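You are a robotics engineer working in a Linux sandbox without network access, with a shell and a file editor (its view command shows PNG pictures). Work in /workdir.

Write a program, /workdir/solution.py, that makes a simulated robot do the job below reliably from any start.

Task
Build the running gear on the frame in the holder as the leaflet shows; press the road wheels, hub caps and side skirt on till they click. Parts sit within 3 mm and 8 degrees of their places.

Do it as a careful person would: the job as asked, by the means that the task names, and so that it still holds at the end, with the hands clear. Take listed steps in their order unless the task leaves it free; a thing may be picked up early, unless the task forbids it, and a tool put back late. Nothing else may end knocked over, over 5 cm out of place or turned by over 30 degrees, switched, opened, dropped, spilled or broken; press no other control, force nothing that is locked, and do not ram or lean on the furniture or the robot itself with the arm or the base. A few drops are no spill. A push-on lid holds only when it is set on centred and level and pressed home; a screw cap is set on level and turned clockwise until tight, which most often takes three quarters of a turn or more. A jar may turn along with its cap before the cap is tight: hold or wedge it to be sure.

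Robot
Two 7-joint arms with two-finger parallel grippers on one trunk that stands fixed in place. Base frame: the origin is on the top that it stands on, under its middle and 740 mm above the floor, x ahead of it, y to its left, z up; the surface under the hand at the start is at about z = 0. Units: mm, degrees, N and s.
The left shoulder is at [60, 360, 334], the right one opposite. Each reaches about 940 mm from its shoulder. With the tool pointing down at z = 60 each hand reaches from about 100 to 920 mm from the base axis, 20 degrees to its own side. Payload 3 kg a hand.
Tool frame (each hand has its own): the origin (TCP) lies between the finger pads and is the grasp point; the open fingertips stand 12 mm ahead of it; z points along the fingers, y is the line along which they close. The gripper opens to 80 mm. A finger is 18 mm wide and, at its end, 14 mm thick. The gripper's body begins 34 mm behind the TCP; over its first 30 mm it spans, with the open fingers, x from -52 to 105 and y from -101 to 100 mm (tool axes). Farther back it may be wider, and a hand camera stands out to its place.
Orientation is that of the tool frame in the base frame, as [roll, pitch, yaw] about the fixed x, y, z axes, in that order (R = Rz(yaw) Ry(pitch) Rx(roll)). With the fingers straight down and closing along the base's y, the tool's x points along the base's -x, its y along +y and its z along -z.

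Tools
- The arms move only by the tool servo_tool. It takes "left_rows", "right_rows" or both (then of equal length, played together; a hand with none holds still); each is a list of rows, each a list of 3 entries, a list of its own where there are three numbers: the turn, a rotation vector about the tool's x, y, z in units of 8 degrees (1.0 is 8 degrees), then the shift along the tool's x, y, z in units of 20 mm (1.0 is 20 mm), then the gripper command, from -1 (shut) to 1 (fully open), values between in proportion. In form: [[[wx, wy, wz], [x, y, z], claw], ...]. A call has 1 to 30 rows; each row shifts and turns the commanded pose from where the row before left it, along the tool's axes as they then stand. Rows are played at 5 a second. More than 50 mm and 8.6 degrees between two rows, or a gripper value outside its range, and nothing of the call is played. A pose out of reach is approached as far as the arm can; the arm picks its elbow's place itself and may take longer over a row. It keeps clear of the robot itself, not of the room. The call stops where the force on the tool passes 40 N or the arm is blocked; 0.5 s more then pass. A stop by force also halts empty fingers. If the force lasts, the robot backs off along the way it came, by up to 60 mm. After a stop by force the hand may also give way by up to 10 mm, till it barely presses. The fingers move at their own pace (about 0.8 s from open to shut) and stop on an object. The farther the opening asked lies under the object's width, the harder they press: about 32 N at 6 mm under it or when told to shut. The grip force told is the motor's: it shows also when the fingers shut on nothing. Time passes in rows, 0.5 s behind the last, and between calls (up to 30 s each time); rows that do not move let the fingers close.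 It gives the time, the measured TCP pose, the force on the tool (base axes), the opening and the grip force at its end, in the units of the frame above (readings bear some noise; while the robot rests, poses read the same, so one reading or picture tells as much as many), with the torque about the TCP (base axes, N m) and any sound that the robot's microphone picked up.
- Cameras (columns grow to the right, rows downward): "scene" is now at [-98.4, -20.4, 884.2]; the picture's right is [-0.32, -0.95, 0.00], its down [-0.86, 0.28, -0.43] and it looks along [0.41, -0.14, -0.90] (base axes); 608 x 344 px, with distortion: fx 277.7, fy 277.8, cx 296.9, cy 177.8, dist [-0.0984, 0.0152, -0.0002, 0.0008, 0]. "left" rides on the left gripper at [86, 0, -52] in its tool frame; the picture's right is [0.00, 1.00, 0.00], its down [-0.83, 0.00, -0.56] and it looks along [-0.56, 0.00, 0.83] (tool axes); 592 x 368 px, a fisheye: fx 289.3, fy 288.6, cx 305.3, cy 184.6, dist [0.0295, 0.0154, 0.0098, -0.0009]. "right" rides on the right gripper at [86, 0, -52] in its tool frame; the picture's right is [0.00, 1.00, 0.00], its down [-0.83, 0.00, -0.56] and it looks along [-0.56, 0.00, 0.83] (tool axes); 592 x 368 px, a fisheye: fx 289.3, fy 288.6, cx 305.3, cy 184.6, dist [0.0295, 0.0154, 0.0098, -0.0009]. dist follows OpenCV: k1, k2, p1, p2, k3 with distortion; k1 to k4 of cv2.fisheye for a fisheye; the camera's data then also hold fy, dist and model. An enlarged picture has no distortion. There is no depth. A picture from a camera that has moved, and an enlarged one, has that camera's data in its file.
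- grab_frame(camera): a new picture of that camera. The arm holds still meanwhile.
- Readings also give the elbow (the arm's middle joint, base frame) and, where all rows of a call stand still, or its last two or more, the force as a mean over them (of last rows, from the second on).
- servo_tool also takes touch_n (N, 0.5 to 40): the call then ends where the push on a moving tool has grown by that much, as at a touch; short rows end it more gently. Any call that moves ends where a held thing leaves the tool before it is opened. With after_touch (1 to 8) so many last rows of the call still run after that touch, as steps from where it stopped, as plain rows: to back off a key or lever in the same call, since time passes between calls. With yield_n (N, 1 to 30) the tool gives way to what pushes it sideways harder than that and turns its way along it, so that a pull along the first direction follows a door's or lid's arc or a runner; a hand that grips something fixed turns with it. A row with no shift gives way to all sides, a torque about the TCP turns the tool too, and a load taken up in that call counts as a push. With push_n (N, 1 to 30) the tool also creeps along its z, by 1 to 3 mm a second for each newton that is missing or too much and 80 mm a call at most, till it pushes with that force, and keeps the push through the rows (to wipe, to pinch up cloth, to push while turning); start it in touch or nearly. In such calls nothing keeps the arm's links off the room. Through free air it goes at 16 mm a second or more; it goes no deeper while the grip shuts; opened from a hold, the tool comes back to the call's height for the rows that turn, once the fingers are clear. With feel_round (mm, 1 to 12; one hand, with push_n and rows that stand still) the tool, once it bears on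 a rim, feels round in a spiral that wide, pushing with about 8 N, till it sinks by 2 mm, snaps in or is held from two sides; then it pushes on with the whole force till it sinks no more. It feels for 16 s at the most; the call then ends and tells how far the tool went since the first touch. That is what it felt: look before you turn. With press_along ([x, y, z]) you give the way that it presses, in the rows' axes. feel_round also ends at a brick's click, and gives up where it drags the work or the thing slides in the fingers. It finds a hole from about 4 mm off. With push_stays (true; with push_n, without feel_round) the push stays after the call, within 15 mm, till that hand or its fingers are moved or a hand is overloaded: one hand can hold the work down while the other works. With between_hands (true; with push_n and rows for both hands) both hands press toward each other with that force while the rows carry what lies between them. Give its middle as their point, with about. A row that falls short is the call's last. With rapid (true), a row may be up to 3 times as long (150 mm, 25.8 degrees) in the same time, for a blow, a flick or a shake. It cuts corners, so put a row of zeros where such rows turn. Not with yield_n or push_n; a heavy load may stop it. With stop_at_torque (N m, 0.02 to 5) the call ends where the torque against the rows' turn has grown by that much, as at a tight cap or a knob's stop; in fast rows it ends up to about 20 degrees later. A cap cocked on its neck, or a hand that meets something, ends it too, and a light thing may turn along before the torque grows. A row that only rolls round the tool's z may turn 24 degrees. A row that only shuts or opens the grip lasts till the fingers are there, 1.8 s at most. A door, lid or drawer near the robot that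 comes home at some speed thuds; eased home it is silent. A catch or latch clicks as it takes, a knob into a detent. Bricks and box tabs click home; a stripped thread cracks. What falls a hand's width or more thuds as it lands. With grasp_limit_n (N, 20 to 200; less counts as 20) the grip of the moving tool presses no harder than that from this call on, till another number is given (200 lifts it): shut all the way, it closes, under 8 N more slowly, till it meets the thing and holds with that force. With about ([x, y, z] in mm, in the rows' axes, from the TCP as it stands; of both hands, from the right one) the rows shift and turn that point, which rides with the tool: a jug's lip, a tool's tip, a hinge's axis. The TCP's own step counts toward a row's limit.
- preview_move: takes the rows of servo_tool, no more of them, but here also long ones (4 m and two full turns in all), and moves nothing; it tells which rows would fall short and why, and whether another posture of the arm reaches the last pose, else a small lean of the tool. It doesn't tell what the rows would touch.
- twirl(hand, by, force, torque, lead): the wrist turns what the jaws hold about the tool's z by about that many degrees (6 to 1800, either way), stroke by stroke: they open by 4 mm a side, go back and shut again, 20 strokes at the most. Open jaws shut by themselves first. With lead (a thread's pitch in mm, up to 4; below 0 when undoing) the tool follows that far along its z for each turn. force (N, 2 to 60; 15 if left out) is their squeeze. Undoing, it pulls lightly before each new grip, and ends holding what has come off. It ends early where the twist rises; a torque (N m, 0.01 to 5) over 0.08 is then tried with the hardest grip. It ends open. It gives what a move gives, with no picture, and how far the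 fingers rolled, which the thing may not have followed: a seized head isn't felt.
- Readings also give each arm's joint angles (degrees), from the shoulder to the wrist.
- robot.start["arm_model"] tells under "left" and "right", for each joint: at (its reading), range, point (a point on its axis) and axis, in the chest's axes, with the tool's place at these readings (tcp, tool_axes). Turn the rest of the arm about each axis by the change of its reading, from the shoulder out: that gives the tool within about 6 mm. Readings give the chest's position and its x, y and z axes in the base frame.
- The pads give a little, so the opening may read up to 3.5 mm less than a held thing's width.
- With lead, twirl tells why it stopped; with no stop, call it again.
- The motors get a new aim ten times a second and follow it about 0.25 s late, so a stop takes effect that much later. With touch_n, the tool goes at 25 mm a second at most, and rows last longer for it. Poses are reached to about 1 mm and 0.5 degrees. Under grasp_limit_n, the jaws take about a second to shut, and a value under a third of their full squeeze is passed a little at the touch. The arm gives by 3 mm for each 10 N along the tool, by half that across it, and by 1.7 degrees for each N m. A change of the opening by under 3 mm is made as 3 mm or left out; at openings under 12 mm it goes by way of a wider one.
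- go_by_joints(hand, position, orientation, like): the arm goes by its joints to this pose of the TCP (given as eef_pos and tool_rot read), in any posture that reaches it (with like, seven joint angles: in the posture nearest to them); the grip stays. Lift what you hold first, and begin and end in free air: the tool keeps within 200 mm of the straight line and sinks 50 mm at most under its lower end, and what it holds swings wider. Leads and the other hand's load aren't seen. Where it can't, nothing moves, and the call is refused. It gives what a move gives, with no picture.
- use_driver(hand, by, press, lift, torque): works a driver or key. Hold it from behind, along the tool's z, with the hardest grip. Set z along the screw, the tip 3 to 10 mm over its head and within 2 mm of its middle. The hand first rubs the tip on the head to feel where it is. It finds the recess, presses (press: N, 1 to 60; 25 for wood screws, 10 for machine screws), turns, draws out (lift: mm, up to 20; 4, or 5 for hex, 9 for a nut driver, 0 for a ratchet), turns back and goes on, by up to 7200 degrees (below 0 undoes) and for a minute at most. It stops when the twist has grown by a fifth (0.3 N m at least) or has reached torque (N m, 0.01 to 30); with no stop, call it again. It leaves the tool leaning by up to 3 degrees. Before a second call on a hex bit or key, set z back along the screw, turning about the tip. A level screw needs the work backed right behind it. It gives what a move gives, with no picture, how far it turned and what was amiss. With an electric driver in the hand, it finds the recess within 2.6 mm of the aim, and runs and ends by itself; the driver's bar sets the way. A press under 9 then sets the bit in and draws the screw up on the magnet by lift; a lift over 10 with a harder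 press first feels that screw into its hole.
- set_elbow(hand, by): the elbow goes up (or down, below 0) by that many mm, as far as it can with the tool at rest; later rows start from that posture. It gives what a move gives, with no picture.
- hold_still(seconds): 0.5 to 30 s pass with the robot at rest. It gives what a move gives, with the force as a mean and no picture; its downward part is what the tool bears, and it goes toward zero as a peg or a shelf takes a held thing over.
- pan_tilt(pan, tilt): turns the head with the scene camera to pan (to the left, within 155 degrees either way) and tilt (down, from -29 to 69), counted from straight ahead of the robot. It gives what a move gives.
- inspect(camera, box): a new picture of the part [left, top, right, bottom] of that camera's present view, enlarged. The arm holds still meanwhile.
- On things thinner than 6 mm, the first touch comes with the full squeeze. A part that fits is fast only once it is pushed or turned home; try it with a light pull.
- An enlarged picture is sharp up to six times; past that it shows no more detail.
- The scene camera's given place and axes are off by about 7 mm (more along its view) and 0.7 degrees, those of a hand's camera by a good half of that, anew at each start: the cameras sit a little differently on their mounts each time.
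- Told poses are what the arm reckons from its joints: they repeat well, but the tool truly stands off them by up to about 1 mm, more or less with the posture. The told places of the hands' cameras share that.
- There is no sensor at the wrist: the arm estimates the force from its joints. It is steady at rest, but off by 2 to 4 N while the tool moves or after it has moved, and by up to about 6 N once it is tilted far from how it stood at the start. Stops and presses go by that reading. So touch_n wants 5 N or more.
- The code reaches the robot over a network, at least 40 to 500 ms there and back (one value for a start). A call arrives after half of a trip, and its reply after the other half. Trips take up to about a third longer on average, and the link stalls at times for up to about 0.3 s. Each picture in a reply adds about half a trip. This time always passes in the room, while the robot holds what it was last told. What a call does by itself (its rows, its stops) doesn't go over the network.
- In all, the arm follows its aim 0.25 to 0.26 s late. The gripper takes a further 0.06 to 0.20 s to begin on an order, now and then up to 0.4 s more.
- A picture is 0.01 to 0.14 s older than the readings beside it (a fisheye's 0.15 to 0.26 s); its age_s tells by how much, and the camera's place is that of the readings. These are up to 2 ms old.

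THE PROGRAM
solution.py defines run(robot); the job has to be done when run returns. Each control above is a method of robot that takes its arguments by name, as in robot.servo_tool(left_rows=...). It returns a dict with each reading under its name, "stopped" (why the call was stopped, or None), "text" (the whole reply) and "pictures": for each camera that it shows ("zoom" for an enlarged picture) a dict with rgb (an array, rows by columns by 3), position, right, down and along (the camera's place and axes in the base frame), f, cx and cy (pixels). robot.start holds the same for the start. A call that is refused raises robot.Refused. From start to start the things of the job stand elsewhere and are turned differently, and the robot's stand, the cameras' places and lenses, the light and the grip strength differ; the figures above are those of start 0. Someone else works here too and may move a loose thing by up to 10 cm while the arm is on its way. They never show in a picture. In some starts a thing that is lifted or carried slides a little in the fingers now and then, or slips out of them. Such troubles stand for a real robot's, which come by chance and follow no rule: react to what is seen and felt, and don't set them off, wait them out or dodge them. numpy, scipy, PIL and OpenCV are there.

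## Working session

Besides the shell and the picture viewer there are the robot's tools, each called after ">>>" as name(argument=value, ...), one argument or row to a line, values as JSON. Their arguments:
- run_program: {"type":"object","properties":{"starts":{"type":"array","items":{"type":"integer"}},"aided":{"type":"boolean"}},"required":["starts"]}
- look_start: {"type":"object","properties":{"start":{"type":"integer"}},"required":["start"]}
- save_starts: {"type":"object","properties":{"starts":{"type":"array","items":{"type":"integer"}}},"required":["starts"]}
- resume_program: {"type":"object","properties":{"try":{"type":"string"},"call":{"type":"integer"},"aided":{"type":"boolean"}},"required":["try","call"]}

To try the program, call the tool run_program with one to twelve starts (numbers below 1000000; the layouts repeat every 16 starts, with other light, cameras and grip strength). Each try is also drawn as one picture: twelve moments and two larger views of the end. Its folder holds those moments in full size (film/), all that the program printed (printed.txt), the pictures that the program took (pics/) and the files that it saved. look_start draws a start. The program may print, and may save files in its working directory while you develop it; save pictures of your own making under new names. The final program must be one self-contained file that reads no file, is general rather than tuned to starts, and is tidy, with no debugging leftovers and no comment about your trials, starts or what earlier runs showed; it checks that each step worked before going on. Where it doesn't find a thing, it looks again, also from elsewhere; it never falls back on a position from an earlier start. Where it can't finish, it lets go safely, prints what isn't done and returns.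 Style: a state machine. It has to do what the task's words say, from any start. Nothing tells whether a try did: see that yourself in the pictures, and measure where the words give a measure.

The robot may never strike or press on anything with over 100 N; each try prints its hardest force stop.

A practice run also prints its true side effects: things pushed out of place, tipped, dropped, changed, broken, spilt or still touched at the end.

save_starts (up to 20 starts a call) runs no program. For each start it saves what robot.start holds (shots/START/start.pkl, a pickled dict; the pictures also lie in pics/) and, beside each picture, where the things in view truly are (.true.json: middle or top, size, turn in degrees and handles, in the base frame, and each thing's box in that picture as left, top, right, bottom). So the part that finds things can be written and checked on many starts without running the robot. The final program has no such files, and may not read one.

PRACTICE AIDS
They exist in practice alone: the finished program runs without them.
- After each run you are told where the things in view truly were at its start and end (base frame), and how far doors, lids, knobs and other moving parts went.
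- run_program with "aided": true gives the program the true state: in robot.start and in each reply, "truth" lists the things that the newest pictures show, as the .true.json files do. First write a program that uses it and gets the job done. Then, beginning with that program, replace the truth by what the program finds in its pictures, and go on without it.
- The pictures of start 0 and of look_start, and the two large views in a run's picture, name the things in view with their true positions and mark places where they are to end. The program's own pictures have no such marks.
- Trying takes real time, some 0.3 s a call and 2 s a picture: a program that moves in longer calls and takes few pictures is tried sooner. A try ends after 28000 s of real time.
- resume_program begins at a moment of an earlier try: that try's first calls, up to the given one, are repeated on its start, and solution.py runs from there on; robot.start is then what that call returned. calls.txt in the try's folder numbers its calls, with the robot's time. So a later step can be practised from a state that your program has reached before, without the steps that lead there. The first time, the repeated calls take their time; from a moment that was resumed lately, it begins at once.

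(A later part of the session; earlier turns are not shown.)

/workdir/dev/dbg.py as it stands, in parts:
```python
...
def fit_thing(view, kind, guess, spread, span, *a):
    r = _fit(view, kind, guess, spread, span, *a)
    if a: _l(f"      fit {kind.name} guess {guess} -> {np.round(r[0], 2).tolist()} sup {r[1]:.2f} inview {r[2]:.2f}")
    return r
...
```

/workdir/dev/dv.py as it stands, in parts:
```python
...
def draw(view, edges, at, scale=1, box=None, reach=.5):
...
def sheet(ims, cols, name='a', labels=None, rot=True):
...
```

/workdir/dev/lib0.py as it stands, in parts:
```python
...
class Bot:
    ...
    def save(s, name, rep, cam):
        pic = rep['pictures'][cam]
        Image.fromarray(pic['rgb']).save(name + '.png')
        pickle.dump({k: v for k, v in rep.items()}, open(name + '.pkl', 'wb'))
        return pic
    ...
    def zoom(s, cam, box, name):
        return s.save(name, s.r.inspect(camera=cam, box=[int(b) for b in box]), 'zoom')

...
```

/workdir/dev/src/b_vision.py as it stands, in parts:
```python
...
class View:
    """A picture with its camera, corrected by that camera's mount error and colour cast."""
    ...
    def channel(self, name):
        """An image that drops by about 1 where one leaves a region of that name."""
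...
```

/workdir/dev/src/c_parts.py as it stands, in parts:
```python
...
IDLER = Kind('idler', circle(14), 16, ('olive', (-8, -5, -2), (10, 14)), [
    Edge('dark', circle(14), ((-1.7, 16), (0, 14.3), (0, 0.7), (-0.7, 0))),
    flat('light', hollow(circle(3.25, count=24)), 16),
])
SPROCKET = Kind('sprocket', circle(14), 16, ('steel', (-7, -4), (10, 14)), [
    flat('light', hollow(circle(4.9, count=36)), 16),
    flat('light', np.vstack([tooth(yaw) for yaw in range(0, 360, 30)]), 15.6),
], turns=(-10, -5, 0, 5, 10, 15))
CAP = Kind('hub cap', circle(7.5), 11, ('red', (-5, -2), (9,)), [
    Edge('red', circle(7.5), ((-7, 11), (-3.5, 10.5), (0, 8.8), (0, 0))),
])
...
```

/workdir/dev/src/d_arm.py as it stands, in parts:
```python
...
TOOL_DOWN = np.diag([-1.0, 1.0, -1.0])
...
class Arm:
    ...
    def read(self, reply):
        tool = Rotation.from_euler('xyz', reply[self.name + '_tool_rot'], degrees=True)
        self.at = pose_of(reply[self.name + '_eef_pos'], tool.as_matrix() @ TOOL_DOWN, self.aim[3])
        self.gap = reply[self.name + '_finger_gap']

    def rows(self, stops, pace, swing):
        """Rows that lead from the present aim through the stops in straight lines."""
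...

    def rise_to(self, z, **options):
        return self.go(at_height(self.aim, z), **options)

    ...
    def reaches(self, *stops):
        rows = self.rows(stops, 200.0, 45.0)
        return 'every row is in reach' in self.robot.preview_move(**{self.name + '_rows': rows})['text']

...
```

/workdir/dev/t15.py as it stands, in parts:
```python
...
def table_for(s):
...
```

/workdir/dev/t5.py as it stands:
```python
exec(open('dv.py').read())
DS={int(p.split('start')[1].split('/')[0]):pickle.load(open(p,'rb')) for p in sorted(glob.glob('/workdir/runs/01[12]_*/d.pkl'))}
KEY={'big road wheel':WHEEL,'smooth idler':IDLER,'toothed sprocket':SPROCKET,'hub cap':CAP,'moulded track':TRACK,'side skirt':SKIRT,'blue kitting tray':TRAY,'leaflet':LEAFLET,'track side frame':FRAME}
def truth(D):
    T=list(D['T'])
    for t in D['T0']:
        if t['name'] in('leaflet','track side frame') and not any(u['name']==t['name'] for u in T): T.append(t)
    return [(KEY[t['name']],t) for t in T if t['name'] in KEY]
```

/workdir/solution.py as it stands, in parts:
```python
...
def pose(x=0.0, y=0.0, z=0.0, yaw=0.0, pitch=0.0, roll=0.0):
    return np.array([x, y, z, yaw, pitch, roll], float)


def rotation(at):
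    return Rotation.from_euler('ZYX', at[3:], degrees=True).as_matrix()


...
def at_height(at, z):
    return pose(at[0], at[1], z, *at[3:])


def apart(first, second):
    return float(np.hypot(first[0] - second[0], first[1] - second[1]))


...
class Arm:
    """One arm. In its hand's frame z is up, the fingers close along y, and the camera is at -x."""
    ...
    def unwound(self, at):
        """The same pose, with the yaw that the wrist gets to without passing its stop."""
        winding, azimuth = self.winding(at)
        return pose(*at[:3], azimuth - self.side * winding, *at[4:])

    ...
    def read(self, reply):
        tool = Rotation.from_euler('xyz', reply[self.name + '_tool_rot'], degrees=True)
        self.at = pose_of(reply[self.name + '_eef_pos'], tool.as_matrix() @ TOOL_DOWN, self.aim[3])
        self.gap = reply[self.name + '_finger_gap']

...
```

```bash
cd /workdir/runs/013_start36; n=$(grep -n 'rear hub' log.txt | head -1 | cut -d: -f1); tail -n +$n log.txt | cut -c1-200 | head -40; grep -n "overload\|40 N\|blocked" log.txt | cut -c1-250
```

```text
 352.9 #238-243 choose -> APPROACH rear hub cap SEAT right part [242.5 316.3   5.8   0. ] start [242.5 316.3  19.3 120.    0.    0. ] open 31 room 28.6 goal [ 380.7 -149.2   31.5  -30. ]
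 358.1 #243-245 approach -> CHOOSE hub [241.6 315.5   6.7]
      preview right hand would fall short: row 2, 3, 4, 5 (row 2: the arm would meet the robot's body; short by 1.0 mm and 20.0 degrees; another posture of the arm reaches the last pose)
      preview right hand would fall short: row 2, 3, 4, 5, 6, 7 (row 2: the arm would meet the robot's body; short by 0.0 mm and 13.0 degrees; another posture of the arm reaches the last pose)
      preview right hand would fall short: row 2, 3, 4, 5 (row 2: the arm would meet the robot's body; short by 0.0 mm and 5.0 degrees; another posture of the arm reaches the last pose)
      preview right hand would fall short: row 2, 3, 4, 5, 6, 7 (row 2: the arm would meet the robot's body; short by 0.0 mm and 20.0 degrees; another posture of the arm reaches the last pose)
 358.1 #245-250 choose -> GRASP rear hub cap SEAT right part [241.6 315.5   6.7   0. ] start [241.6 315.5  20.2 120.    0.    0. ] open 31 room 28.9 goal [ 380.7 -149.2   31.5  -30. ]
      #252 {'touch_n': 7.0} pos [242.4 315.5  31.6] F [0.3 0.1 1.5] gap 31.2 heard None stop None
      #254 {'touch_n': 7.0} pos [241.8 315.5  18. ] F [-0.2 -0.2 -0.2] gap 31.2 heard None stop None
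 365.8 #250-255 grasp -> CARRY at [242.2 315.7  17.9 119.6   0.    0.1] gap 14.1 part-seat [-137.7  464.9  -24.8]
 369.7 #255-256 carry -> ALIGN at [ 379.1 -150.2   56.9   89.7    0.3    0.2] gap 14.1 part-seat [-0.9 -1.1 14.2]
      fit hub cap guess [  0.    0.  -11.2   0.    0.    0. ] -> [-1.78, 1.5, -11.31, 0.0, -3.49, 0.0] sup 0.54 inview 1.00
      fit hub cap guess [  0.    0.  -11.2   0.    0.    0. ] -> [-1.77, 1.5, -11.32, 0.0, -3.49, 0.0] sup 0.54 inview 1.00
      fit hub cap guess [  0.    0.  -11.2   0.    6.    0. ] -> [-2.0, 1.52, -11.21, 0.0, -2.73, 0.0] sup 0.53 inview 1.00
      fit hub cap guess [  0.    0.  -11.2   0.   -6.    0. ] -> [-1.63, 1.5, -11.37, 0.0, -4.06, 0.0] sup 0.54 inview 1.00
 369.7 #256-257 align -> SET_DOWN at [ 379.1 -150.2   56.9   89.7    0.3    0.2] gap 14.1 part-seat [-0.9 -1.1 14.2]
      #259 {'touch_n': 6} pos [249.7 292.7  80.8] F [ 0.4 -1.9 -1.3] gap 14.1 heard None stop None
 381.5 #257-263 set_down -> CHOOSE at [249.6 292.3  74.3  89.6   0.3   0.2] gap 23.1
      preview right hand would fall short: row 2, 3, 4, 5 (row 2: the arm would meet the robot's body; short by 25.0 mm and 0.0 degrees; another posture of the arm reaches the last pose)
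      preview right hand would fall short: row 2, 3, 4, 5 (row 2: the arm would meet the robot's body; short by 25.0 mm and 16.0 degrees; another posture of the arm reaches the last pose)
      preview right hand would fall short: row 2, 3, 4, 5 (row 2: the arm would meet the robot's body; short by 25.0 mm and 15.0 degrees; another posture of the arm reaches the last pose)
      preview right hand would fall short: row 2, 3, 4, 5, 6 (row 2: the arm would meet the robot's body; short by 25.0 mm and 30.0 degrees; another posture of the arm reaches the last pose)
 381.5 #263-268 choose -> APPROACH rear hub cap SEAT right part [241.6 315.5   6.7   0. ] start [241.6 315.5  20.2 120.    0.    0. ] open 31 room 28.9 goal [ 380.7 -149.2   31.5  -30. ]
 385.2 #268-270 approach -> CHOOSE hub [248.4 292.1   6.2]
      preview right hand would fall short: row 2, 3, 4, 5 (row 2: the arm would meet the robot's body; short by 7.0 mm and 9.0 degrees; another posture of the arm reaches the last pose)
      preview right hand would fall short: row 2, 3, 4, 5 (row 2: the arm would meet the robot's body; short by 17.0 mm and 30.0 degrees; another posture of the arm reaches the last pose)
 385.2 #270-273 choose -> GRASP rear hub cap SEAT right part [248.4 292.1   6.2   0. ] start [248.4 292.1  19.7 105.    0.    0. ] open 31 room 13.7 goal [ 380.7 -149.2   31.5  -15. ]
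      #275 {'touch_n': 7.0} pos [248.1 292.   33.7] F [ 1.1  0.3 -1.1] gap 30.9 heard None stop None
      #276 {'touch_n': 7.0} pos [248.2 291.4  19.3] F [-0.5 -0.3  0.3] gap 30.9 heard None stop None
 391.8 #273-277 grasp -> CARRY at [248.3 291.5  19.4 104.7   0.2   0.1] gap 13.8 part-seat [-131.6  440.6  -25.3]
 395.7 #277-278 carry -> ALIGN at [ 378.3 -150.7   61.9   89.9    0.1    0.4] gap 13.8 part-seat [-1.7 -1.5 17.2]
      fit hub cap guess [  0.    0.  -13.2   0.    0.    0. ] -> [-1.09, 1.59, -11.98, 0.0, -3.23, 0.0] sup 0.51 inview 1.00
      fit hub cap guess [  0.    0.  -13.2   0.    0.    0. ] -> [-1.11, 1.59, -11.96, 0.0, -3.17, 0.0] sup 0.50 inview 1.00
      fit hub cap guess [  0.    0.  -13.2   0.    6.    0. ] -> [-1.24, 1.61, -11.91, 0.0, -2.63, 0.0] sup 0.51 inview 1.00
      fit hub cap guess [  0.    0.  -13.2   0.   -6.    0. ] -> [-0.76, 1.55, -12.15, 0.0, -4.13, 0.0] sup 0.51 inview 1.00
 395.7 #278-279 align -> SET_DOWN at [ 378.3 -150.7   61.9   89.9    0.1    0.4] gap 13.8 part-seat [-1.7 -1.5 17.2]
      #281 {'touch_n': 6} pos [248.6 290.4  19.6] F [ 0.2 -0.1  0.3] gap 13.8 heard None stop stopped in row 6 (right hand): the force on the tool changed by as much as was asked; the commanded pose n
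 406.3 #279-285 set_down -> CHOOSE at [249.1 289.7  74.5  89.7   0.4   0.2] gap 22.8
 406.3 #285-286 choose -> APPROACH rear hub cap SEAT right part [248.4 292.1   6.2   0. ] start [248.4 292.1  19.7  90.    0.    0. ] open 31 room 13.7 goal [ 380.7 -149.2   31.5    0. ]
 408.4 #286-288 approach -> CHOOSE hub [248.5 290.3   6.2]
163:      #213 {} pos [ 401.1 -391.9   18. ] F [ 0.7  0.5 -0.7] gap 21.3 heard None stop stopped in row 1 (right hand): the force on the tool passed its limit at 40 N (the readings are from after the
261:      #327 {} pos [ 340.8 -125.6  337. ] F [0.4 1.2 0. ] gap 30.9 heard None stop stopped in row 14 (right hand): the arm was blocked (forearm on something outside); the commanded pose is now 
263:      #331 {} pos [ 340.7 -125.9  337.9] F [ 1.6 -1.   1.7] gap 30.9 heard None stop stopped in row 3 (right hand): the arm was blocked (forearm on something outside); the commanded pose is now t
264:      #334 {} pos [ 343.6 -137.2  344.6] F [ 0.7 -0.3 -1.6] gap 30.9 heard None stop stopped in row 3 (right hand): the arm was blocked (forearm on something outside); the commanded pose is now t
265:      #337 {} pos [ 342.4 -137.8  344.5] F [ 0.8  0.6 -1.5] gap 30.9 heard None stop stopped in row 3 (right hand): the arm was blocked (forearm on something outside); the commanded pose is now t
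266:      #340 {} pos [ 345.2 -148.6  350.6] F [ 0.4 -0.7 -2.4] gap 30.9 heard None stop stopped in row 3 (right hand): the arm was blocked (forearm on something outside); the commanded pose is now t
267:      #343 {} pos [ 348.7 -163.5  357.2] F [-0.3 -1.5 -2.1] gap 30.9 heard None stop stopped in row 3 (right hand): the arm was blocked (forearm on something outside); the commanded pose is now t
268:      #346 {} pos [ 350.7 -174.4  361. ] F [ 0.3 -1.2 -2.7] gap 30.9 heard None stop stopped in row 3 (right hand): the arm was blocked (forearm on something outside); the commanded pose is now t
269:      #356 {} pos [ 347.9 -260.9  197.4] F [ 0.   0.1 -1.4] gap 30.9 heard None stop stopped in row 6 (right hand): the arm was blocked (forearm on something outside); the commanded pose is now t
270:      #360 {} pos [ 436.9 -431.7  195.7] F [ 0.6 -0.5 -1.4] gap 30.9 heard None stop stopped in row 7 (right hand): the arm was blocked (forearm on something outside); the commanded pose is now t
272:      #362 {} pos [ 414.6 -403.1  344.6] F [-0.2 -0.2 -0.3] gap 30.9 heard None stop stopped in row 6 (right hand): the arm was blocked (forearm on something outside); the commanded pose is now t
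274:      #366 {} pos [ 410.6 -396.7  374.4] F [-1.7  0.4 -1.1] gap 30.9 heard None stop stopped in row 4 (right hand): the arm was blocked (forearm on something outside); the commanded pose is now t
275:      #369 {} pos [ 406.9 -391.9  397. ] F [ 0.5  1.2 -1.6] gap 30.9 heard None stop stopped in row 3 (right hand): the arm was blocked (forearm on something outside); the commanded pose is now t
276:      #372 {} pos [ 403.3 -388.7  414.7] F [ 0.3  0.  -2. ] gap 30.9 heard None stop stopped in row 4 (right hand): the arm was blocked (forearm on something outside); the commanded pose is now t
277:      #375 {} pos [ 399.7 -381.5  446.1] F [ 0.7 -0.1  0.4] gap 30.9 heard None stop stopped in row 3 (right hand): the arm was blocked (forearm on something outside); the commanded pose is now t
278:      #384 {} pos [ 397.5 -370.4  441. ] F [-1.4  0.5 -0.3] gap 30.9 heard None stop stopped in row 3 (right hand): the arm was blocked (forearm on something outside); the commanded pose is now t
```

```bash
cd /workdir/runs/013_start36; sed -n 150,170p log.txt | cut -c1-170; ls pics | tail -32 | grep png | tr '\n' ' '; python3 - <<'E'
from PIL import Image
import glob
fs=sorted(glob.glob('film/*.png')); print(fs, Image.open(fs[0]).size)
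M=Image.new('RGB',(1500,640))
for k,f in enumerate([fs[6],fs[8],fs[10]]): M.paste(Image.open(f).resize((500,320)),(k*500,0))
z=sorted(glob.glob('pics/*zoom.png'))
for k,f in enumerate([z[-7],z[-4],z[-3]]): M.paste(Image.open(f).rotate(180).resize((443,320)),(k*500,320)); print(f,Image.open(f).size)
M.save('/workdir/pics/a.png')
E
```

```text
 293.4 #189-196 align -> INSERT at [380.8 126.4  51.5 -90.    0.6   0. ] gap 26.7 part-seat [ 0.4 -0.3 23.6]
      #197 {'touch_n': 9} pos [380.9 128.1  28.9] F [-1.7  1.8  4.3] gap 26.7 heard None stop None
 296.7 #196-197 insert -> PRESS at [380.9 128.1  28.9 -90.    0.6   0. ] gap 26.7 part-seat [0.5 1.4 1. ]
      #198 {'push_n': 8} pos [381.  128.   28.9] F [-2.8  1.7  7.4] gap 26.7 heard None stop None
 299.8 #197-199 press -> RELEASE at [381.  128.   28.9 -90.    0.6   0. ] gap 26.7 part-seat [0.6 1.3 1. ]
 303.8 #199-202 release -> CHECK at [380.9 126.8  84.9 -90.    0.5   0. ] gap 35.7
      fit idler guess [381.  128.9  15.    0.1   0.    0. ] -> [381.0, 127.11, 12.06, 0.1, 0.0, 0.0] sup 0.59 inview 1.00
 303.8 #202-203 check -> CHOOSE at [380.9 126.8  84.9 -90.    0.5   0. ] gap 35.7
 307.1 #203-205 choose -> APPROACH front hub cap SEAT right part [ 401.4 -392.     6.2    0. ] start [ 401.4 -392.    19.7   90.     0.     0. ] open 31 room 21.4 goal [3
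 310.8 #205-207 approach -> CHOOSE hub [ 401.4 -392.3    6.2]
 310.8 #207-208 choose -> GRASP front hub cap SEAT right part [ 401.4 -392.3    6.2    0. ] start [ 401.4 -392.3   19.7   90.     0.     0. ] open 31 room 21.6 goal [380.
      #210 {'touch_n': 7.0} pos [ 402.  -392.1   31.9] F [ 0.2 -1.   1.2] gap 30.9 heard None stop None
      #212 {'touch_n': 7.0} pos [ 401.9 -392.1   17.8] F [1.1 0.8 0.7] gap 30.9 heard None stop None
      #213 {} pos [ 401.1 -391.9   18. ] F [ 0.7  0.5 -0.7] gap 21.3 heard None stop stopped in row 1 (right hand): the force on the tool passed its limit at 40 N (the re
 317.5 #208-213 grasp -> RECOVER at [ 401.1 -391.9   18.    89.7   -0.4    0.1] gap 21.3
 320.3 #213-216 recover -> CHOOSE hub [ 400.4 -391.6    5.7]
 320.3 #216-217 choose -> GRASP front hub cap SEAT right part [ 400.4 -391.6    5.7    0. ] start [ 400.4 -391.6   19.2   90.     0.     0. ] open 31 room 21.0 goal [380.
      #219 {'touch_n': 7.0} pos [ 400.6 -391.3   31.8] F [2.4 0.1 0. ] gap 31.2 heard None stop None
      #220 {'touch_n': 7.0} pos [ 401.2 -391.2   17.8] F [ 0.8 -0.2  4.4] gap 31.5 heard None stop None
 326.4 #217-221 grasp -> CARRY at [ 401.1 -391.3   17.9   89.6   -0.3   -0.7] gap 14.1 part-seat [  21.3 -520.1  -25.9]
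 330.4 #221-222 carry -> ALIGN at [383.  129.7  60.7  89.6  -0.4  -0.8] gap 14.1 part-seat [ 3.2  1.  16.9]
401_right.png 403_right.png 405_right.png 408_zoom.png 409_zoom.png 410_zoom.png 413_left.png 416_left.png 419_left.png 423_left.png 426_left.png 428_left.png 431_right.png 433_zoom.png 434_zoom.png 435_zoom.png ['film/00_0s.png', 'film/01_22s.png', 'film/02_51s.png', 'film/03_86s.png', 'film/04_109s.png', 'film/05_137s.png', 'film/06_173s.png', 'film/07_220s.png', 'film/08_274s.png', 'film/09_385s.png', 'film/10_480s.png', 'film/11_589s.png'] (640, 400)
pics/372_zoom.png (608, 346)
pics/410_zoom.png (608, 346)
pics/433_zoom.png (608, 346)
```

View /workdir/pics/a.png

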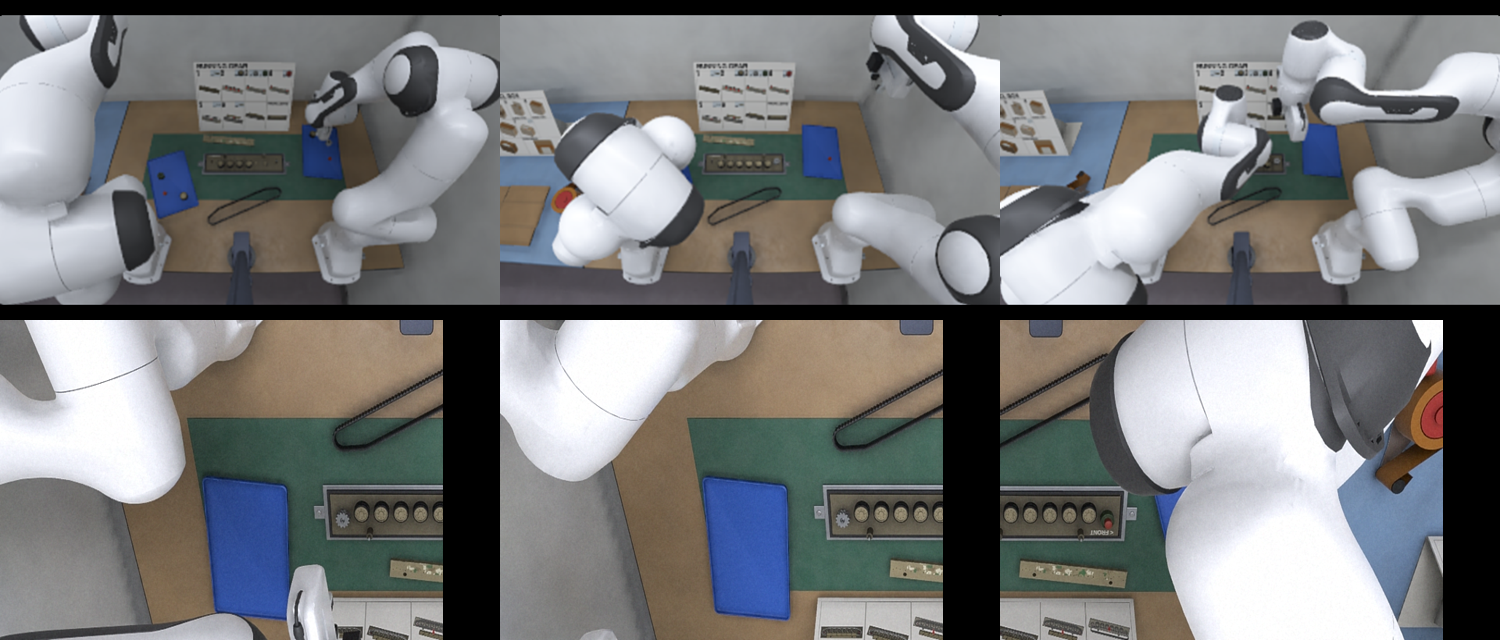

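```bash
cd /workdir/dev; python3 - <<'E'
exec(open('t15.py').read().split("if __name__")[0])
print([(s,int(table_for(s).frame[1])) for s in range(16)])
E
cat > e8.py <<'E'
def run(robot):
    arms=[Arm(robot,n) for n in ('left','right')]
    def show(a,tag):
        r=robot.hold_still(seconds=.5); e=np.array(r[a.name+'_elbow']); d=(a.at[:2]-a.base)/apart(a.at,a.base); o=e[:2]-a.base
        print(a.name[0],tag,'t',round(r['time']),'at',np.round(a.at[:4]).astype(int).tolist(),'elb',np.round(e).astype(int).tolist(),'out',round(a.side*(d[0]*o[1]-d[1]*o[0])),'q',np.round(r[a.name+'_joint angles']).astype(int).tolist())
    for a in arms: a.go(pose(400,380*a.side,450,a.easy_yaw)); show(a,'park')
    a=arms[1]
    def up():
        r=robot.set_elbow(hand=a.name,by=300); a.read(r); show(a,'  up')
    def go(tag,*p):
        ok=a.go(a.unwound(pose(*p))); show(a,tag+('' if ok else ' FAIL'))
    up()
    go('frame',369,0,85,90); up()
    go('tray',450,-380,75,90); go('frame',369,0,85,90); up()
    go('near',250,-170,75,90); go('frame',369,0,85,90); up()
    go('cross',242,316,75,120); go('cross',242,316,50,120); go('frame',369,0,85,90); up()
    go('rev',230,0,100,260); up(); go('frame',369,0,100,90); up()
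    go('drag',470,0,100,0); up(); go('frame',369,0,100,90); up()
    go('park',400,-380,450,90); up()
E
cat src/[a-d]_*.py e8.py > ../solution.py
```

```text
[(0, -110), (1, -10), (2, -60), (3, -10), (4, -10), (5, -10), (6, -10), (7, 40), (8, -10), (9, -10), (10, -10), (11, -10), (12, 90), (13, 40), (14, -10), (15, 40)]
```

>>> run_program(
  starts=[36],
  aided=true,
)

```text
start 36: the program ran to its end; ended at 88 s after 50 calls; force stops 0; side effects: none; picture: runs/014_start36/film.png
truly, at the start (base frame, mm): smooth idler middle [317.0, 344.0, 14.0], turned -70.0 degrees; toothed sprocket middle [482.0, -399.0, 14.0], turned -96.0 degrees; moulded track middle [199.0, -12.0, 10.0], turned 113.0 degrees; big road wheel middle [230.0, 235.0, 14.0], turned -70.0 degrees; big road wheel middle [305.0, 263.0, 14.0], turned -70.0 degrees; big road wheel middle [380.0, 291.0, 14.0], turned -70.0 degrees; big road wheel middle [370.0, -316.0, 14.0], turned -96.0 degrees; big road wheel middle [450.0, -324.0, 14.0], turned -96.0 degrees; big road wheel middle [529.0, -332.0, 14.0], turned -96.0 degrees; hub cap middle [403.0, -391.0, 11.0], turned -96.0 degrees; side skirt middle [497.0, 62.0, 6.0], turned -95.0 degrees; leaflet middle [648.0, -10.0, 133.0], turned -90.0 degrees; blue kitting tray middle [292.0, 297.0, 7.0], turned -70.0 degrees; track side frame middle [380.0, -10.0, 25.0], turned -90.0 degrees
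truly, at the end (base frame, mm): smooth idler middle [317.0, 344.0, 14.0], turned -70.0 degrees; toothed sprocket middle [482.0, -399.0, 14.0], turned -96.0 degrees; moulded track middle [199.0, -12.0, 10.0], turned 113.0 degrees; big road wheel middle [230.0, 235.0, 14.0], turned -70.0 degrees; big road wheel middle [305.0, 263.0, 14.0], turned -70.0 degrees; big road wheel middle [380.0, 291.0, 14.0], turned -70.0 degrees; big road wheel middle [370.0, -316.0, 14.0], turned -96.0 degrees; big road wheel middle [450.0, -324.0, 14.0], turned -96.0 degrees; big road wheel middle [529.0, -332.0, 14.0], turned -96.0 degrees; hub cap middle [403.0, -391.0, 11.0], turned -96.0 degrees; side skirt middle [497.0, 62.0, 6.0], turned -95.0 degrees; blue kitting tray middle [446.0, -360.0, 7.0], turned -96.0 degrees; track side frame middle [380.0, -10.0, 25.0], turned -90.0 degrees; leaflet middle [648.0, -10.0, 133.0], turned -90.0 degrees
l park t 4 at [400, 380, 450, -90] elb [-79, 391, 628] out 39 q [8, -40, -8, 138, -5, 82, -88]
r park t 9 at [400, -380, 449, 90] elb [-77, -420, 624] out 68 q [16, -41, -14, 138, -9, 83, -83]
r   up t 12 at [400, -380, 449, 90] elb [-79, -373, 629] out 21 q [3, -40, -4, 138, -3, 82, -90]
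r frame t 16 at [369, 0, 84, 90] elb [202, -264, 612] out 45 q [23, 18, 24, 142, -18, 24, -28]
r   up t 18 at [369, 0, 84, 90] elb [202, -264, 612] out 45 q [23, 18, 24, 142, -18, 24, -28]
r tray t 22 at [450, -380, 74, 90] elb [188, -382, 634] out 15 q [-18, 9, 13, 157, -8, 14, -87]
r frame t 26 at [368, 1, 85, 90] elb [201, -265, 613] out 45 q [22, 18, 25, 142, -18, 24, -28]
r   up t 28 at [368, 0, 85, 90] elb [201, -265, 613] out 45 q [22, 18, 25, 142, -18, 24, -28]
r near t 32 at [250, -170, 74, 90] elb [41, -263, 645] out -82 q [-23, -11, 86, 174, 58, 13, -84]
r frame t 35 at [369, 0, 85, 90] elb [50, -148, 582] out -146 q [-69, -31, 124, 138, 50, 34, -76]
r   up t 37 at [369, 0, 84, 90] elb [108, -187, 607] out -77 q [-89, -20, 143, 141, 30, 26, -62]
r cross FAIL t 41 at [258, 277, 76, 116] elb [69, -85, 510] out -73 q [-84, -44, 154, 98, 26, 44, -59]
r cross FAIL t 43 at [258, 277, 76, 116] elb [69, -85, 510] out -73 q [-84, -44, 154, 98, 26, 44, -59]
r frame t 47 at [368, 0, 85, 90] elb [78, -167, 597] out -112 q [-77, -25, 132, 140, 41, 29, -69]
r   up t 49 at [368, 0, 85, 90] elb [125, -201, 612] out -54 q [-99, -18, 152, 142, 21, 24, -56]
r rev t 56 at [229, 0, 100, 260] elb [86, -256, 642] out -21 q [-77, -5, 144, 157, 9, 19, -202]
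r   up t 58 at [229, 0, 100, 260] elb [86, -256, 642] out -21 q [-77, -5, 144, 157, 9, 19, -202]
r frame t 64 at [368, 0, 100, 90] elb [65, -170, 600] out -120 q [-70, -25, 125, 140, 41, 32, -70]
r   up t 67 at [368, 0, 100, 90] elb [105, -200, 615] out -70 q [-87, -18, 140, 142, 26, 27, -59]
r drag t 71 at [469, 0, 100, 0] elb [107, -131, 562] out -141 q [-85, -35, 128, 125, 45, 40, 11]
r   up t 74 at [469, 0, 100, 0] elb [158, -182, 590] out -69 q [-107, -25, 150, 127, 23, 33, 25]
r frame t 78 at [368, 0, 100, 90] elb [108, -204, 617] out -65 q [-89, -17, 142, 142, 24, 26, -58]
r   up t 81 at [368, 0, 100, 90] elb [133, -223, 621] out -34 q [-106, -14, 157, 142, 13, 25, -50]
r park FAIL t 85 at [387, -245, 326, 90] elb [12, -535, 605] out 149 q [-121, 45, 144, 153, -26, 68, -48]
r   up t 88 at [387, -245, 325, 90] elb [-29, -461, 631] out 65 q [-142, 38, 162, 154, -12, 63, -61]
```

```bash
cd /workdir/dev; python3 - <<'E'
p='src/d_arm.py'; s=open(p).read()
s=s.replace('''        self.gap = reply[self.name + '_finger_gap']
''','''        self.gap = reply[self.name + '_finger_gap']
        self.is_twisted = abs(reply[self.name + '_joint angles'][2]) > 50
''')
s=s.replace('''    def rise_to(self, z, **options):''','''    def swing_to(self, goal):
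        """Goes to a pose in free air by the joints, into the posture with the elbow on top."""
        winding, azimuth = self.winding(goal)
        tool = Rotation.from_matrix(rotation(goal) @ TOOL_DOWN).as_euler('xyz', degrees=True)
        reply = self.robot.go_by_joints(hand=self.name, position=goal[:3].tolist(), orientation=tool.tolist(),
                                        like=[-self.side * azimuth, 0, 0, 140, 0, 45, -winding])
        self.aim = self.unwound(goal)
        self.read(reply)
        if reply['stopped']:
            self.aim = self.at.copy()
        return not reply['stopped']

    def rise_to(self, z, **options):''')
open(p,'w').write(s)
E
cat > e8.py <<'E'
def run(robot):
    arms=[Arm(robot,n) for n in ('left','right')]
    def show(a,tag):
        r=robot.hold_still(seconds=.5); e=np.array(r[a.name+'_elbow'])
        print(a.name[0],tag,'t',round(r['time']),np.round(a.at[:4]).astype(int).tolist(),'elb',np.round(e).astype(int).tolist(),'q',np.round(r[a.name+'_joint angles']).astype(int).tolist())
    def sw(tag,*p):
        try: a.swing_to(pose(*p)); show(a,'  sw '+tag)
        except robot.Refused as e: print('refused',tag,e)
    def go(tag,*p):
        g=a.unwound(pose(*p)); lo=at_height(g,20)
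        if not a.reaches(g,lo,g): print('  no',tag,p); return
        ok=a.go(g); show(a,tag+('' if ok else ' FAIL'))
    def back():
        go('hub',360,40,170,a.easy_yaw)
        if a.is_twisted: sw('',360,40,170,a.easy_yaw)
    for a in arms: sw('park',400,380*a.side,450,a.easy_yaw)
    a=arms[1]; back()
    for p in ((320,-370,75,90),(305,-250,75,90),(250,-170,75,90),(242,316,75,180),(260,364,75,165),(213,180,75,120)):
        go('at',*p); back()
    go('at',242,316,75,180); sw('park',400,-380,450,90)
    a=arms[0]
    for p in ((233,-334,75,-180),(195,-261,75,-150),(320,370,75,-90)):
        go('at',*p); back()
    sw('park',400,380,450,-90)
E
cat src/[a-d]_*.py e8.py > ../solution.py
```

```text
(no output)
```

>>> run_program(
  starts=[44],
  aided=true,
)

```text
start 44: the program ran to its end; ended at 118 s after 76 calls; force stops 0; side effects: none; picture: runs/015_start44/film.png
truly, at the start (base frame, mm): smooth idler middle [401.0, 451.0, 14.0], turned -94.0 degrees; toothed sprocket middle [395.0, -309.0, 14.0], turned -105.0 degrees; moulded track middle [266.0, 112.0, 11.0], turned -90.0 degrees; big road wheel middle [276.0, 388.0, 14.0], turned -94.0 degrees; big road wheel middle [356.0, 382.0, 14.0], turned -94.0 degrees; big road wheel middle [435.0, 377.0, 14.0], turned -94.0 degrees; big road wheel middle [297.0, -209.0, 14.0], turned -105.0 degrees; big road wheel middle [375.0, -229.0, 14.0], turned -105.0 degrees; big road wheel middle [452.0, -249.0, 14.0], turned -105.0 degrees; hub cap middle [321.0, 457.0, 11.0], turned -94.0 degrees; hub cap middle [318.0, -288.0, 11.0], turned -105.0 degrees; side skirt middle [502.0, 18.0, 6.0], turned -85.0 degrees; leaflet middle [649.0, 82.0, 133.0], turned -89.0 degrees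; blue kitting tray middle [358.0, 418.0, 7.0], turned -94.0 degrees; track side frame middle [380.0, 90.0, 25.0], turned -90.0 degrees
truly, at the end (base frame, mm): smooth idler middle [401.0, 451.0, 14.0], turned -94.0 degrees; toothed sprocket middle [395.0, -309.0, 14.0], turned -105.0 degrees; moulded track middle [266.0, 112.0, 11.0], turned -90.0 degrees; big road wheel middle [276.0, 388.0, 14.0], turned -94.0 degrees; big road wheel middle [356.0, 382.0, 14.0], turned -94.0 degrees; big road wheel middle [435.0, 377.0, 14.0], turned -94.0 degrees; big road wheel middle [297.0, -209.0, 14.0], turned -105.0 degrees; big road wheel middle [375.0, -229.0, 14.0], turned -105.0 degrees; big road wheel middle [452.0, -249.0, 14.0], turned -105.0 degrees; hub cap middle [321.0, 457.0, 11.0], turned -94.0 degrees; hub cap middle [318.0, -288.0, 11.0], turned -105.0 degrees; side skirt middle [502.0, 18.0, 6.0], turned -85.0 degrees; blue kitting tray middle [358.0, 418.0, 7.0], turned -94.0 degrees
l   sw park t 4 [400, 380, 450, -90] elb [-79, 355, 629] q [-2, -40, -1, 138, 0, 82, -93]
r   sw park t 9 [400, -380, 450, 90] elb [-79, -355, 629] q [-2, -40, -1, 138, 0, 82, -93]
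r hub t 13 [360, 40, 171, 90] elb [156, -284, 637] q [13, 9, 40, 137, -9, 37, -30]
r at t 18 [320, -370, 76, 90] elb [101, -241, 636] q [-68, -18, 88, 174, 69, 19, -138]
r hub t 22 [360, 40, 170, 90] elb [-35, -142, 558] q [-46, -43, 98, 133, 55, 55, -74]
r   sw  t 26 [360, 40, 170, 90] elb [134, -267, 638] q [48, 7, 5, 137, -1, 36, -36]
r at t 32 [304, -250, 75, 90] elb [18, -199, 615] q [134, 26, -86, 171, 76, 27, -116]
r hub t 36 [360, 40, 170, 90] elb [-31, -145, 563] q [133, 41, -81, 133, 54, 54, -73]
r   sw  t 40 [360, 40, 170, 90] elb [131, -265, 638] q [53, 7, 0, 137, 0, 36, -37]
r at t 45 [250, -170, 75, 90] elb [37, -263, 645] q [-21, -12, 85, 174, 58, 14, -84]
r hub t 48 [360, 40, 170, 90] elb [14, -179, 602] q [-50, -28, 104, 135, 40, 45, -65]
r   sw  t 53 [360, 40, 170, 90] elb [133, -266, 638] q [50, 7, 3, 137, -1, 36, -36]
r at t 57 [242, 316, 75, 180] elb [182, -100, 490] q [60, 48, 18, 89, -19, 47, -95]
r hub t 61 [360, 40, 170, 90] elb [133, -267, 638] q [49, 7, 4, 137, -1, 36, -37]
r at t 66 [260, 364, 75, 165] elb [179, -76, 442] q [63, 57, 17, 72, -17, 54, -82]
r hub t 70 [360, 40, 170, 90] elb [134, -267, 638] q [49, 7, 4, 137, -1, 36, -36]
r at t 73 [212, 180, 75, 120] elb [145, -160, 578] q [63, 27, 10, 124, -9, 29, -39]
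r hub t 76 [360, 40, 170, 90] elb [134, -266, 638] q [49, 7, 4, 137, -1, 36, -36]
r at t 80 [242, 316, 75, 180] elb [183, -101, 490] q [59, 48, 19, 89, -19, 46, -94]
r   sw park t 84 [399, -380, 450, 90] elb [-79, -355, 629] q [-2, -40, -1, 138, 0, 82, -93]
l at t 90 [232, -333, 76, -180] elb [207, 100, 466] q [52, 53, 30, 84, -31, 52, -88]
l hub t 95 [360, 40, 171, -90] elb [104, 305, 653] q [23, -2, 24, 149, 2, 34, -45]
l at t 98 [195, -261, 75, -150] elb [199, 135, 526] q [50, 41, 30, 106, -30, 41, -54]
l hub t 102 [360, 40, 170, -90] elb [104, 304, 653] q [21, -2, 26, 149, 2, 33, -45]
l at t 106 [321, 369, 75, -90] elb [102, 244, 636] q [-68, -18, 88, 174, 69, 19, -138]
l hub t 110 [360, 39, 171, -90] elb [-49, 165, 573] q [-39, -41, 89, 144, 56, 53, -82]
l   sw  t 114 [360, 40, 170, -90] elb [108, 308, 653] q [43, -2, 4, 149, 1, 33, -44]
l   sw park t 118 [399, 380, 450, -90] elb [-80, 355, 629] q [-2, -40, -1, 138, 0, 82, -93]
```

```bash
cd /workdir/dev; cat >> dv.py <<'E'
def load(run,name):
    p=json.load(open(f'/workdir/runs/{run}/pics/{name}.json')); p['rgb']=np.array(Image.open(f'/workdir/runs/{run}/pics/{name}.png').convert('RGB'))
    for k in('position','right','down','along'): p[k]=np.array(p[k])
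    return p
def cal(run): return pickle.load(open(f'/workdir/runs/{run}/cal.pkl','rb'))
E
cd ../runs/013_start36; grep -n "fit idler\|fit hub\|fit sprock" log.txt | awk 'NR%2==1' | cut -c1-150 | head -14; grep "align\|check" log.txt | sed -n 13,20p | cut -c1-120; ls pics | grep 'zoom.png' | tr '\n' ' '
```

```text
126:      fit sprocket guess [  0.    0.  -12.7   0.    0.    0. ] -> [0.29, 1.27, -12.98, 14.07, 0.1, 0.0] sup 0.89 inview 1.00
128:      fit sprocket guess [  0.    0.  -12.7   0.    6.    0. ] -> [0.17, 1.27, -12.92, 14.07, 0.13, 0.0] sup 0.89 inview 1.00
137:      fit sprocket guess [ 379.9 -149.2   15.    -0.     0.     0. ] -> [378.92, -151.3, 16.66, -16.34, 0.0, 0.0] sup 1.00 inview 1.00
147:      fit idler guess [  0.    0.  -14.6   0.    0.    0. ] -> [-1.99, 0.61, -12.87, 0.0, -0.57, 0.0] sup 0.78 inview 1.00
149:      fit idler guess [  0.    0.  -14.6   0.   -6.    0. ] -> [-1.98, 0.61, -12.87, 0.0, -0.59, 0.0] sup 0.78 inview 1.00
171:      fit hub cap guess [  0.    0.  -12.2   0.    0.    0. ] -> [-1.17, 1.47, -11.29, 0.0, -5.62, 0.0] sup 0.68 inview 1.00
173:      fit hub cap guess [  0.    0.  -12.2   0.    6.    0. ] -> [-1.41, 1.49, -11.16, 0.0, -4.97, 0.0] sup 0.68 inview 1.00
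182:      fit hub cap guess [380.  128.8  31.5  -0.    0.    0. ] -> [380.3, 126.83, 33.46, -0.01, 0.0, 0.0] sup 0.89 inview 1.00
200:      fit hub cap guess [  0.    0.  -11.2   0.    0.    0. ] -> [-1.77, 1.5, -11.32, 0.0, -3.49, 0.0] sup 0.54 inview 1.00
202:      fit hub cap guess [  0.    0.  -11.2   0.   -6.    0. ] -> [-1.63, 1.5, -11.37, 0.0, -4.06, 0.0] sup 0.54 inview 1.00
220:      fit hub cap guess [  0.    0.  -13.2   0.    0.    0. ] -> [-1.11, 1.59, -11.96, 0.0, -3.17, 0.0] sup 0.50 inview 1.00
222:      fit hub cap guess [  0.    0.  -13.2   0.   -6.    0. ] -> [-0.76, 1.55, -12.15, 0.0, -4.13, 0.0] sup 0.51 inview 1.00
234:      fit hub cap guess [  0.    0.  -13.6   0.    0.    0. ] -> [-2.01, 1.84, -11.97, 0.0, -3.19, 0.0] sup 0.51 inview 1.00
236:      fit hub cap guess [  0.    0.  -13.6   0.   -6.    0. ] -> [-1.86, 1.83, -12.04, 0.0, -3.64, 0.0] sup 0.51 inview 1.00
 249.4 #159-166 align -> INSERT at [ 381.1 -150.    52.5   89.9    0.1   -0.1] gap 27.0 part-seat [-0.1 -0.6 24.5]
 265.4 #174-175 check -> CHOOSE at [ 379.6 -151.    84.7   89.5   -0.1   -0.5] gap 36.0
 293.4 #189-196 align -> INSERT at [380.8 126.4  51.5 -90.    0.6   0. ] gap 26.7 part-seat [ 0.4 -0.3 23.6]
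 303.8 #202-203 check -> CHOOSE at [380.9 126.8  84.9 -90.    0.5   0. ] gap 35.7
 337.4 #222-229 align -> INSERT at [380.7 131.5  50.3  89.7   5.7  -0.2] gap 14.1 part-seat [-0.7  0.4  7.7]
 352.9 #237-238 check -> CHOOSE at [382.5 128.6  82.1  89.7   4.7   0. ] gap 23.1
 369.7 #256-257 align -> SET_DOWN at [ 379.1 -150.2   56.9   89.7    0.3    0.2] gap 14.1 part-seat [-0.9 -1.1 14.2]
 395.7 #278-279 align -> SET_DOWN at [ 378.3 -150.7   61.9   89.9    0.1    0.4] gap 13.8 part-seat [-1.7 -1.5 17.2]
008_zoom.png 027_zoom.png 028_zoom.png 030_zoom.png 044_zoom.png 072_zoom.png 102_zoom.png 123_zoom.png 148_zoom.png 168_zoom.png 190_zoom.png 223_zoom.png 259_zoom.png 295_zoom.png 318_zoom.png 336_zoom.png 356_zoom.png 370_zoom.png 371_zoom.png 372_zoom.png 408_zoom.png 409_zoom.png 410_zoom.png 433_zoom.png 434_zoom.png 435_zoom.png 
```

```bash
cd /workdir/dev; cat >> dv.py <<'E'
def hand_of(p):
    # hand pose from a hand camera's wide picture
    y=p['right']; a=p['along']; d=p['down']; ang=np.arctan2(.56,.83)
    zt=np.cos(ang)*a-np.sin(ang)*d; xt=np.cross(y,zt)
    return p['position']-86*xt+52*zt, np.column_stack([-xt,y,-zt])
E
cat > t16.py <<'E'
exec(open('dv.py').read())
run='013_start36'; C=cal(run); ims=[]
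for n,arm,kind,at,h in (('223','left',IDLER,None,14.3),('259','right',CAP,None,12.2),('295','right',CAP,None,11.5),('190','right',SPROCKET,None,13)):
    p=load(run,n+'_zoom'); v=View(p,*C[arm][1:])
    s=1 if arm=='left' else -1
    g=pose(*(p['position']+[0,-86*s,-52-h]))
    at,sup,inv=fit_thing(v,kind,g,(3,3,3,6,0,0),4); print(at-g,sup)
    ims.append(draw(v,kind.edges,at,1,reach=.3)[:,60:540])
    if kind is CAP and n=='295': ims.append((np.clip(v.channel('red'),0,1)*255).astype(np.uint8)[:,60:540])
sheet(ims,3)
E
python3 t16.py
```

```text
[0.1  1.5  2.05 0.   0.   0.  ] 0.7765864
[ 0.78 -1.83  1.8   0.    0.    0.  ] 0.57178956
[-0.31 -2.45 -0.49  0.    0.    0.  ] 0.51323956
[-0.2   1.    0.24 14.04  0.    0.  ] 0.89254767
```

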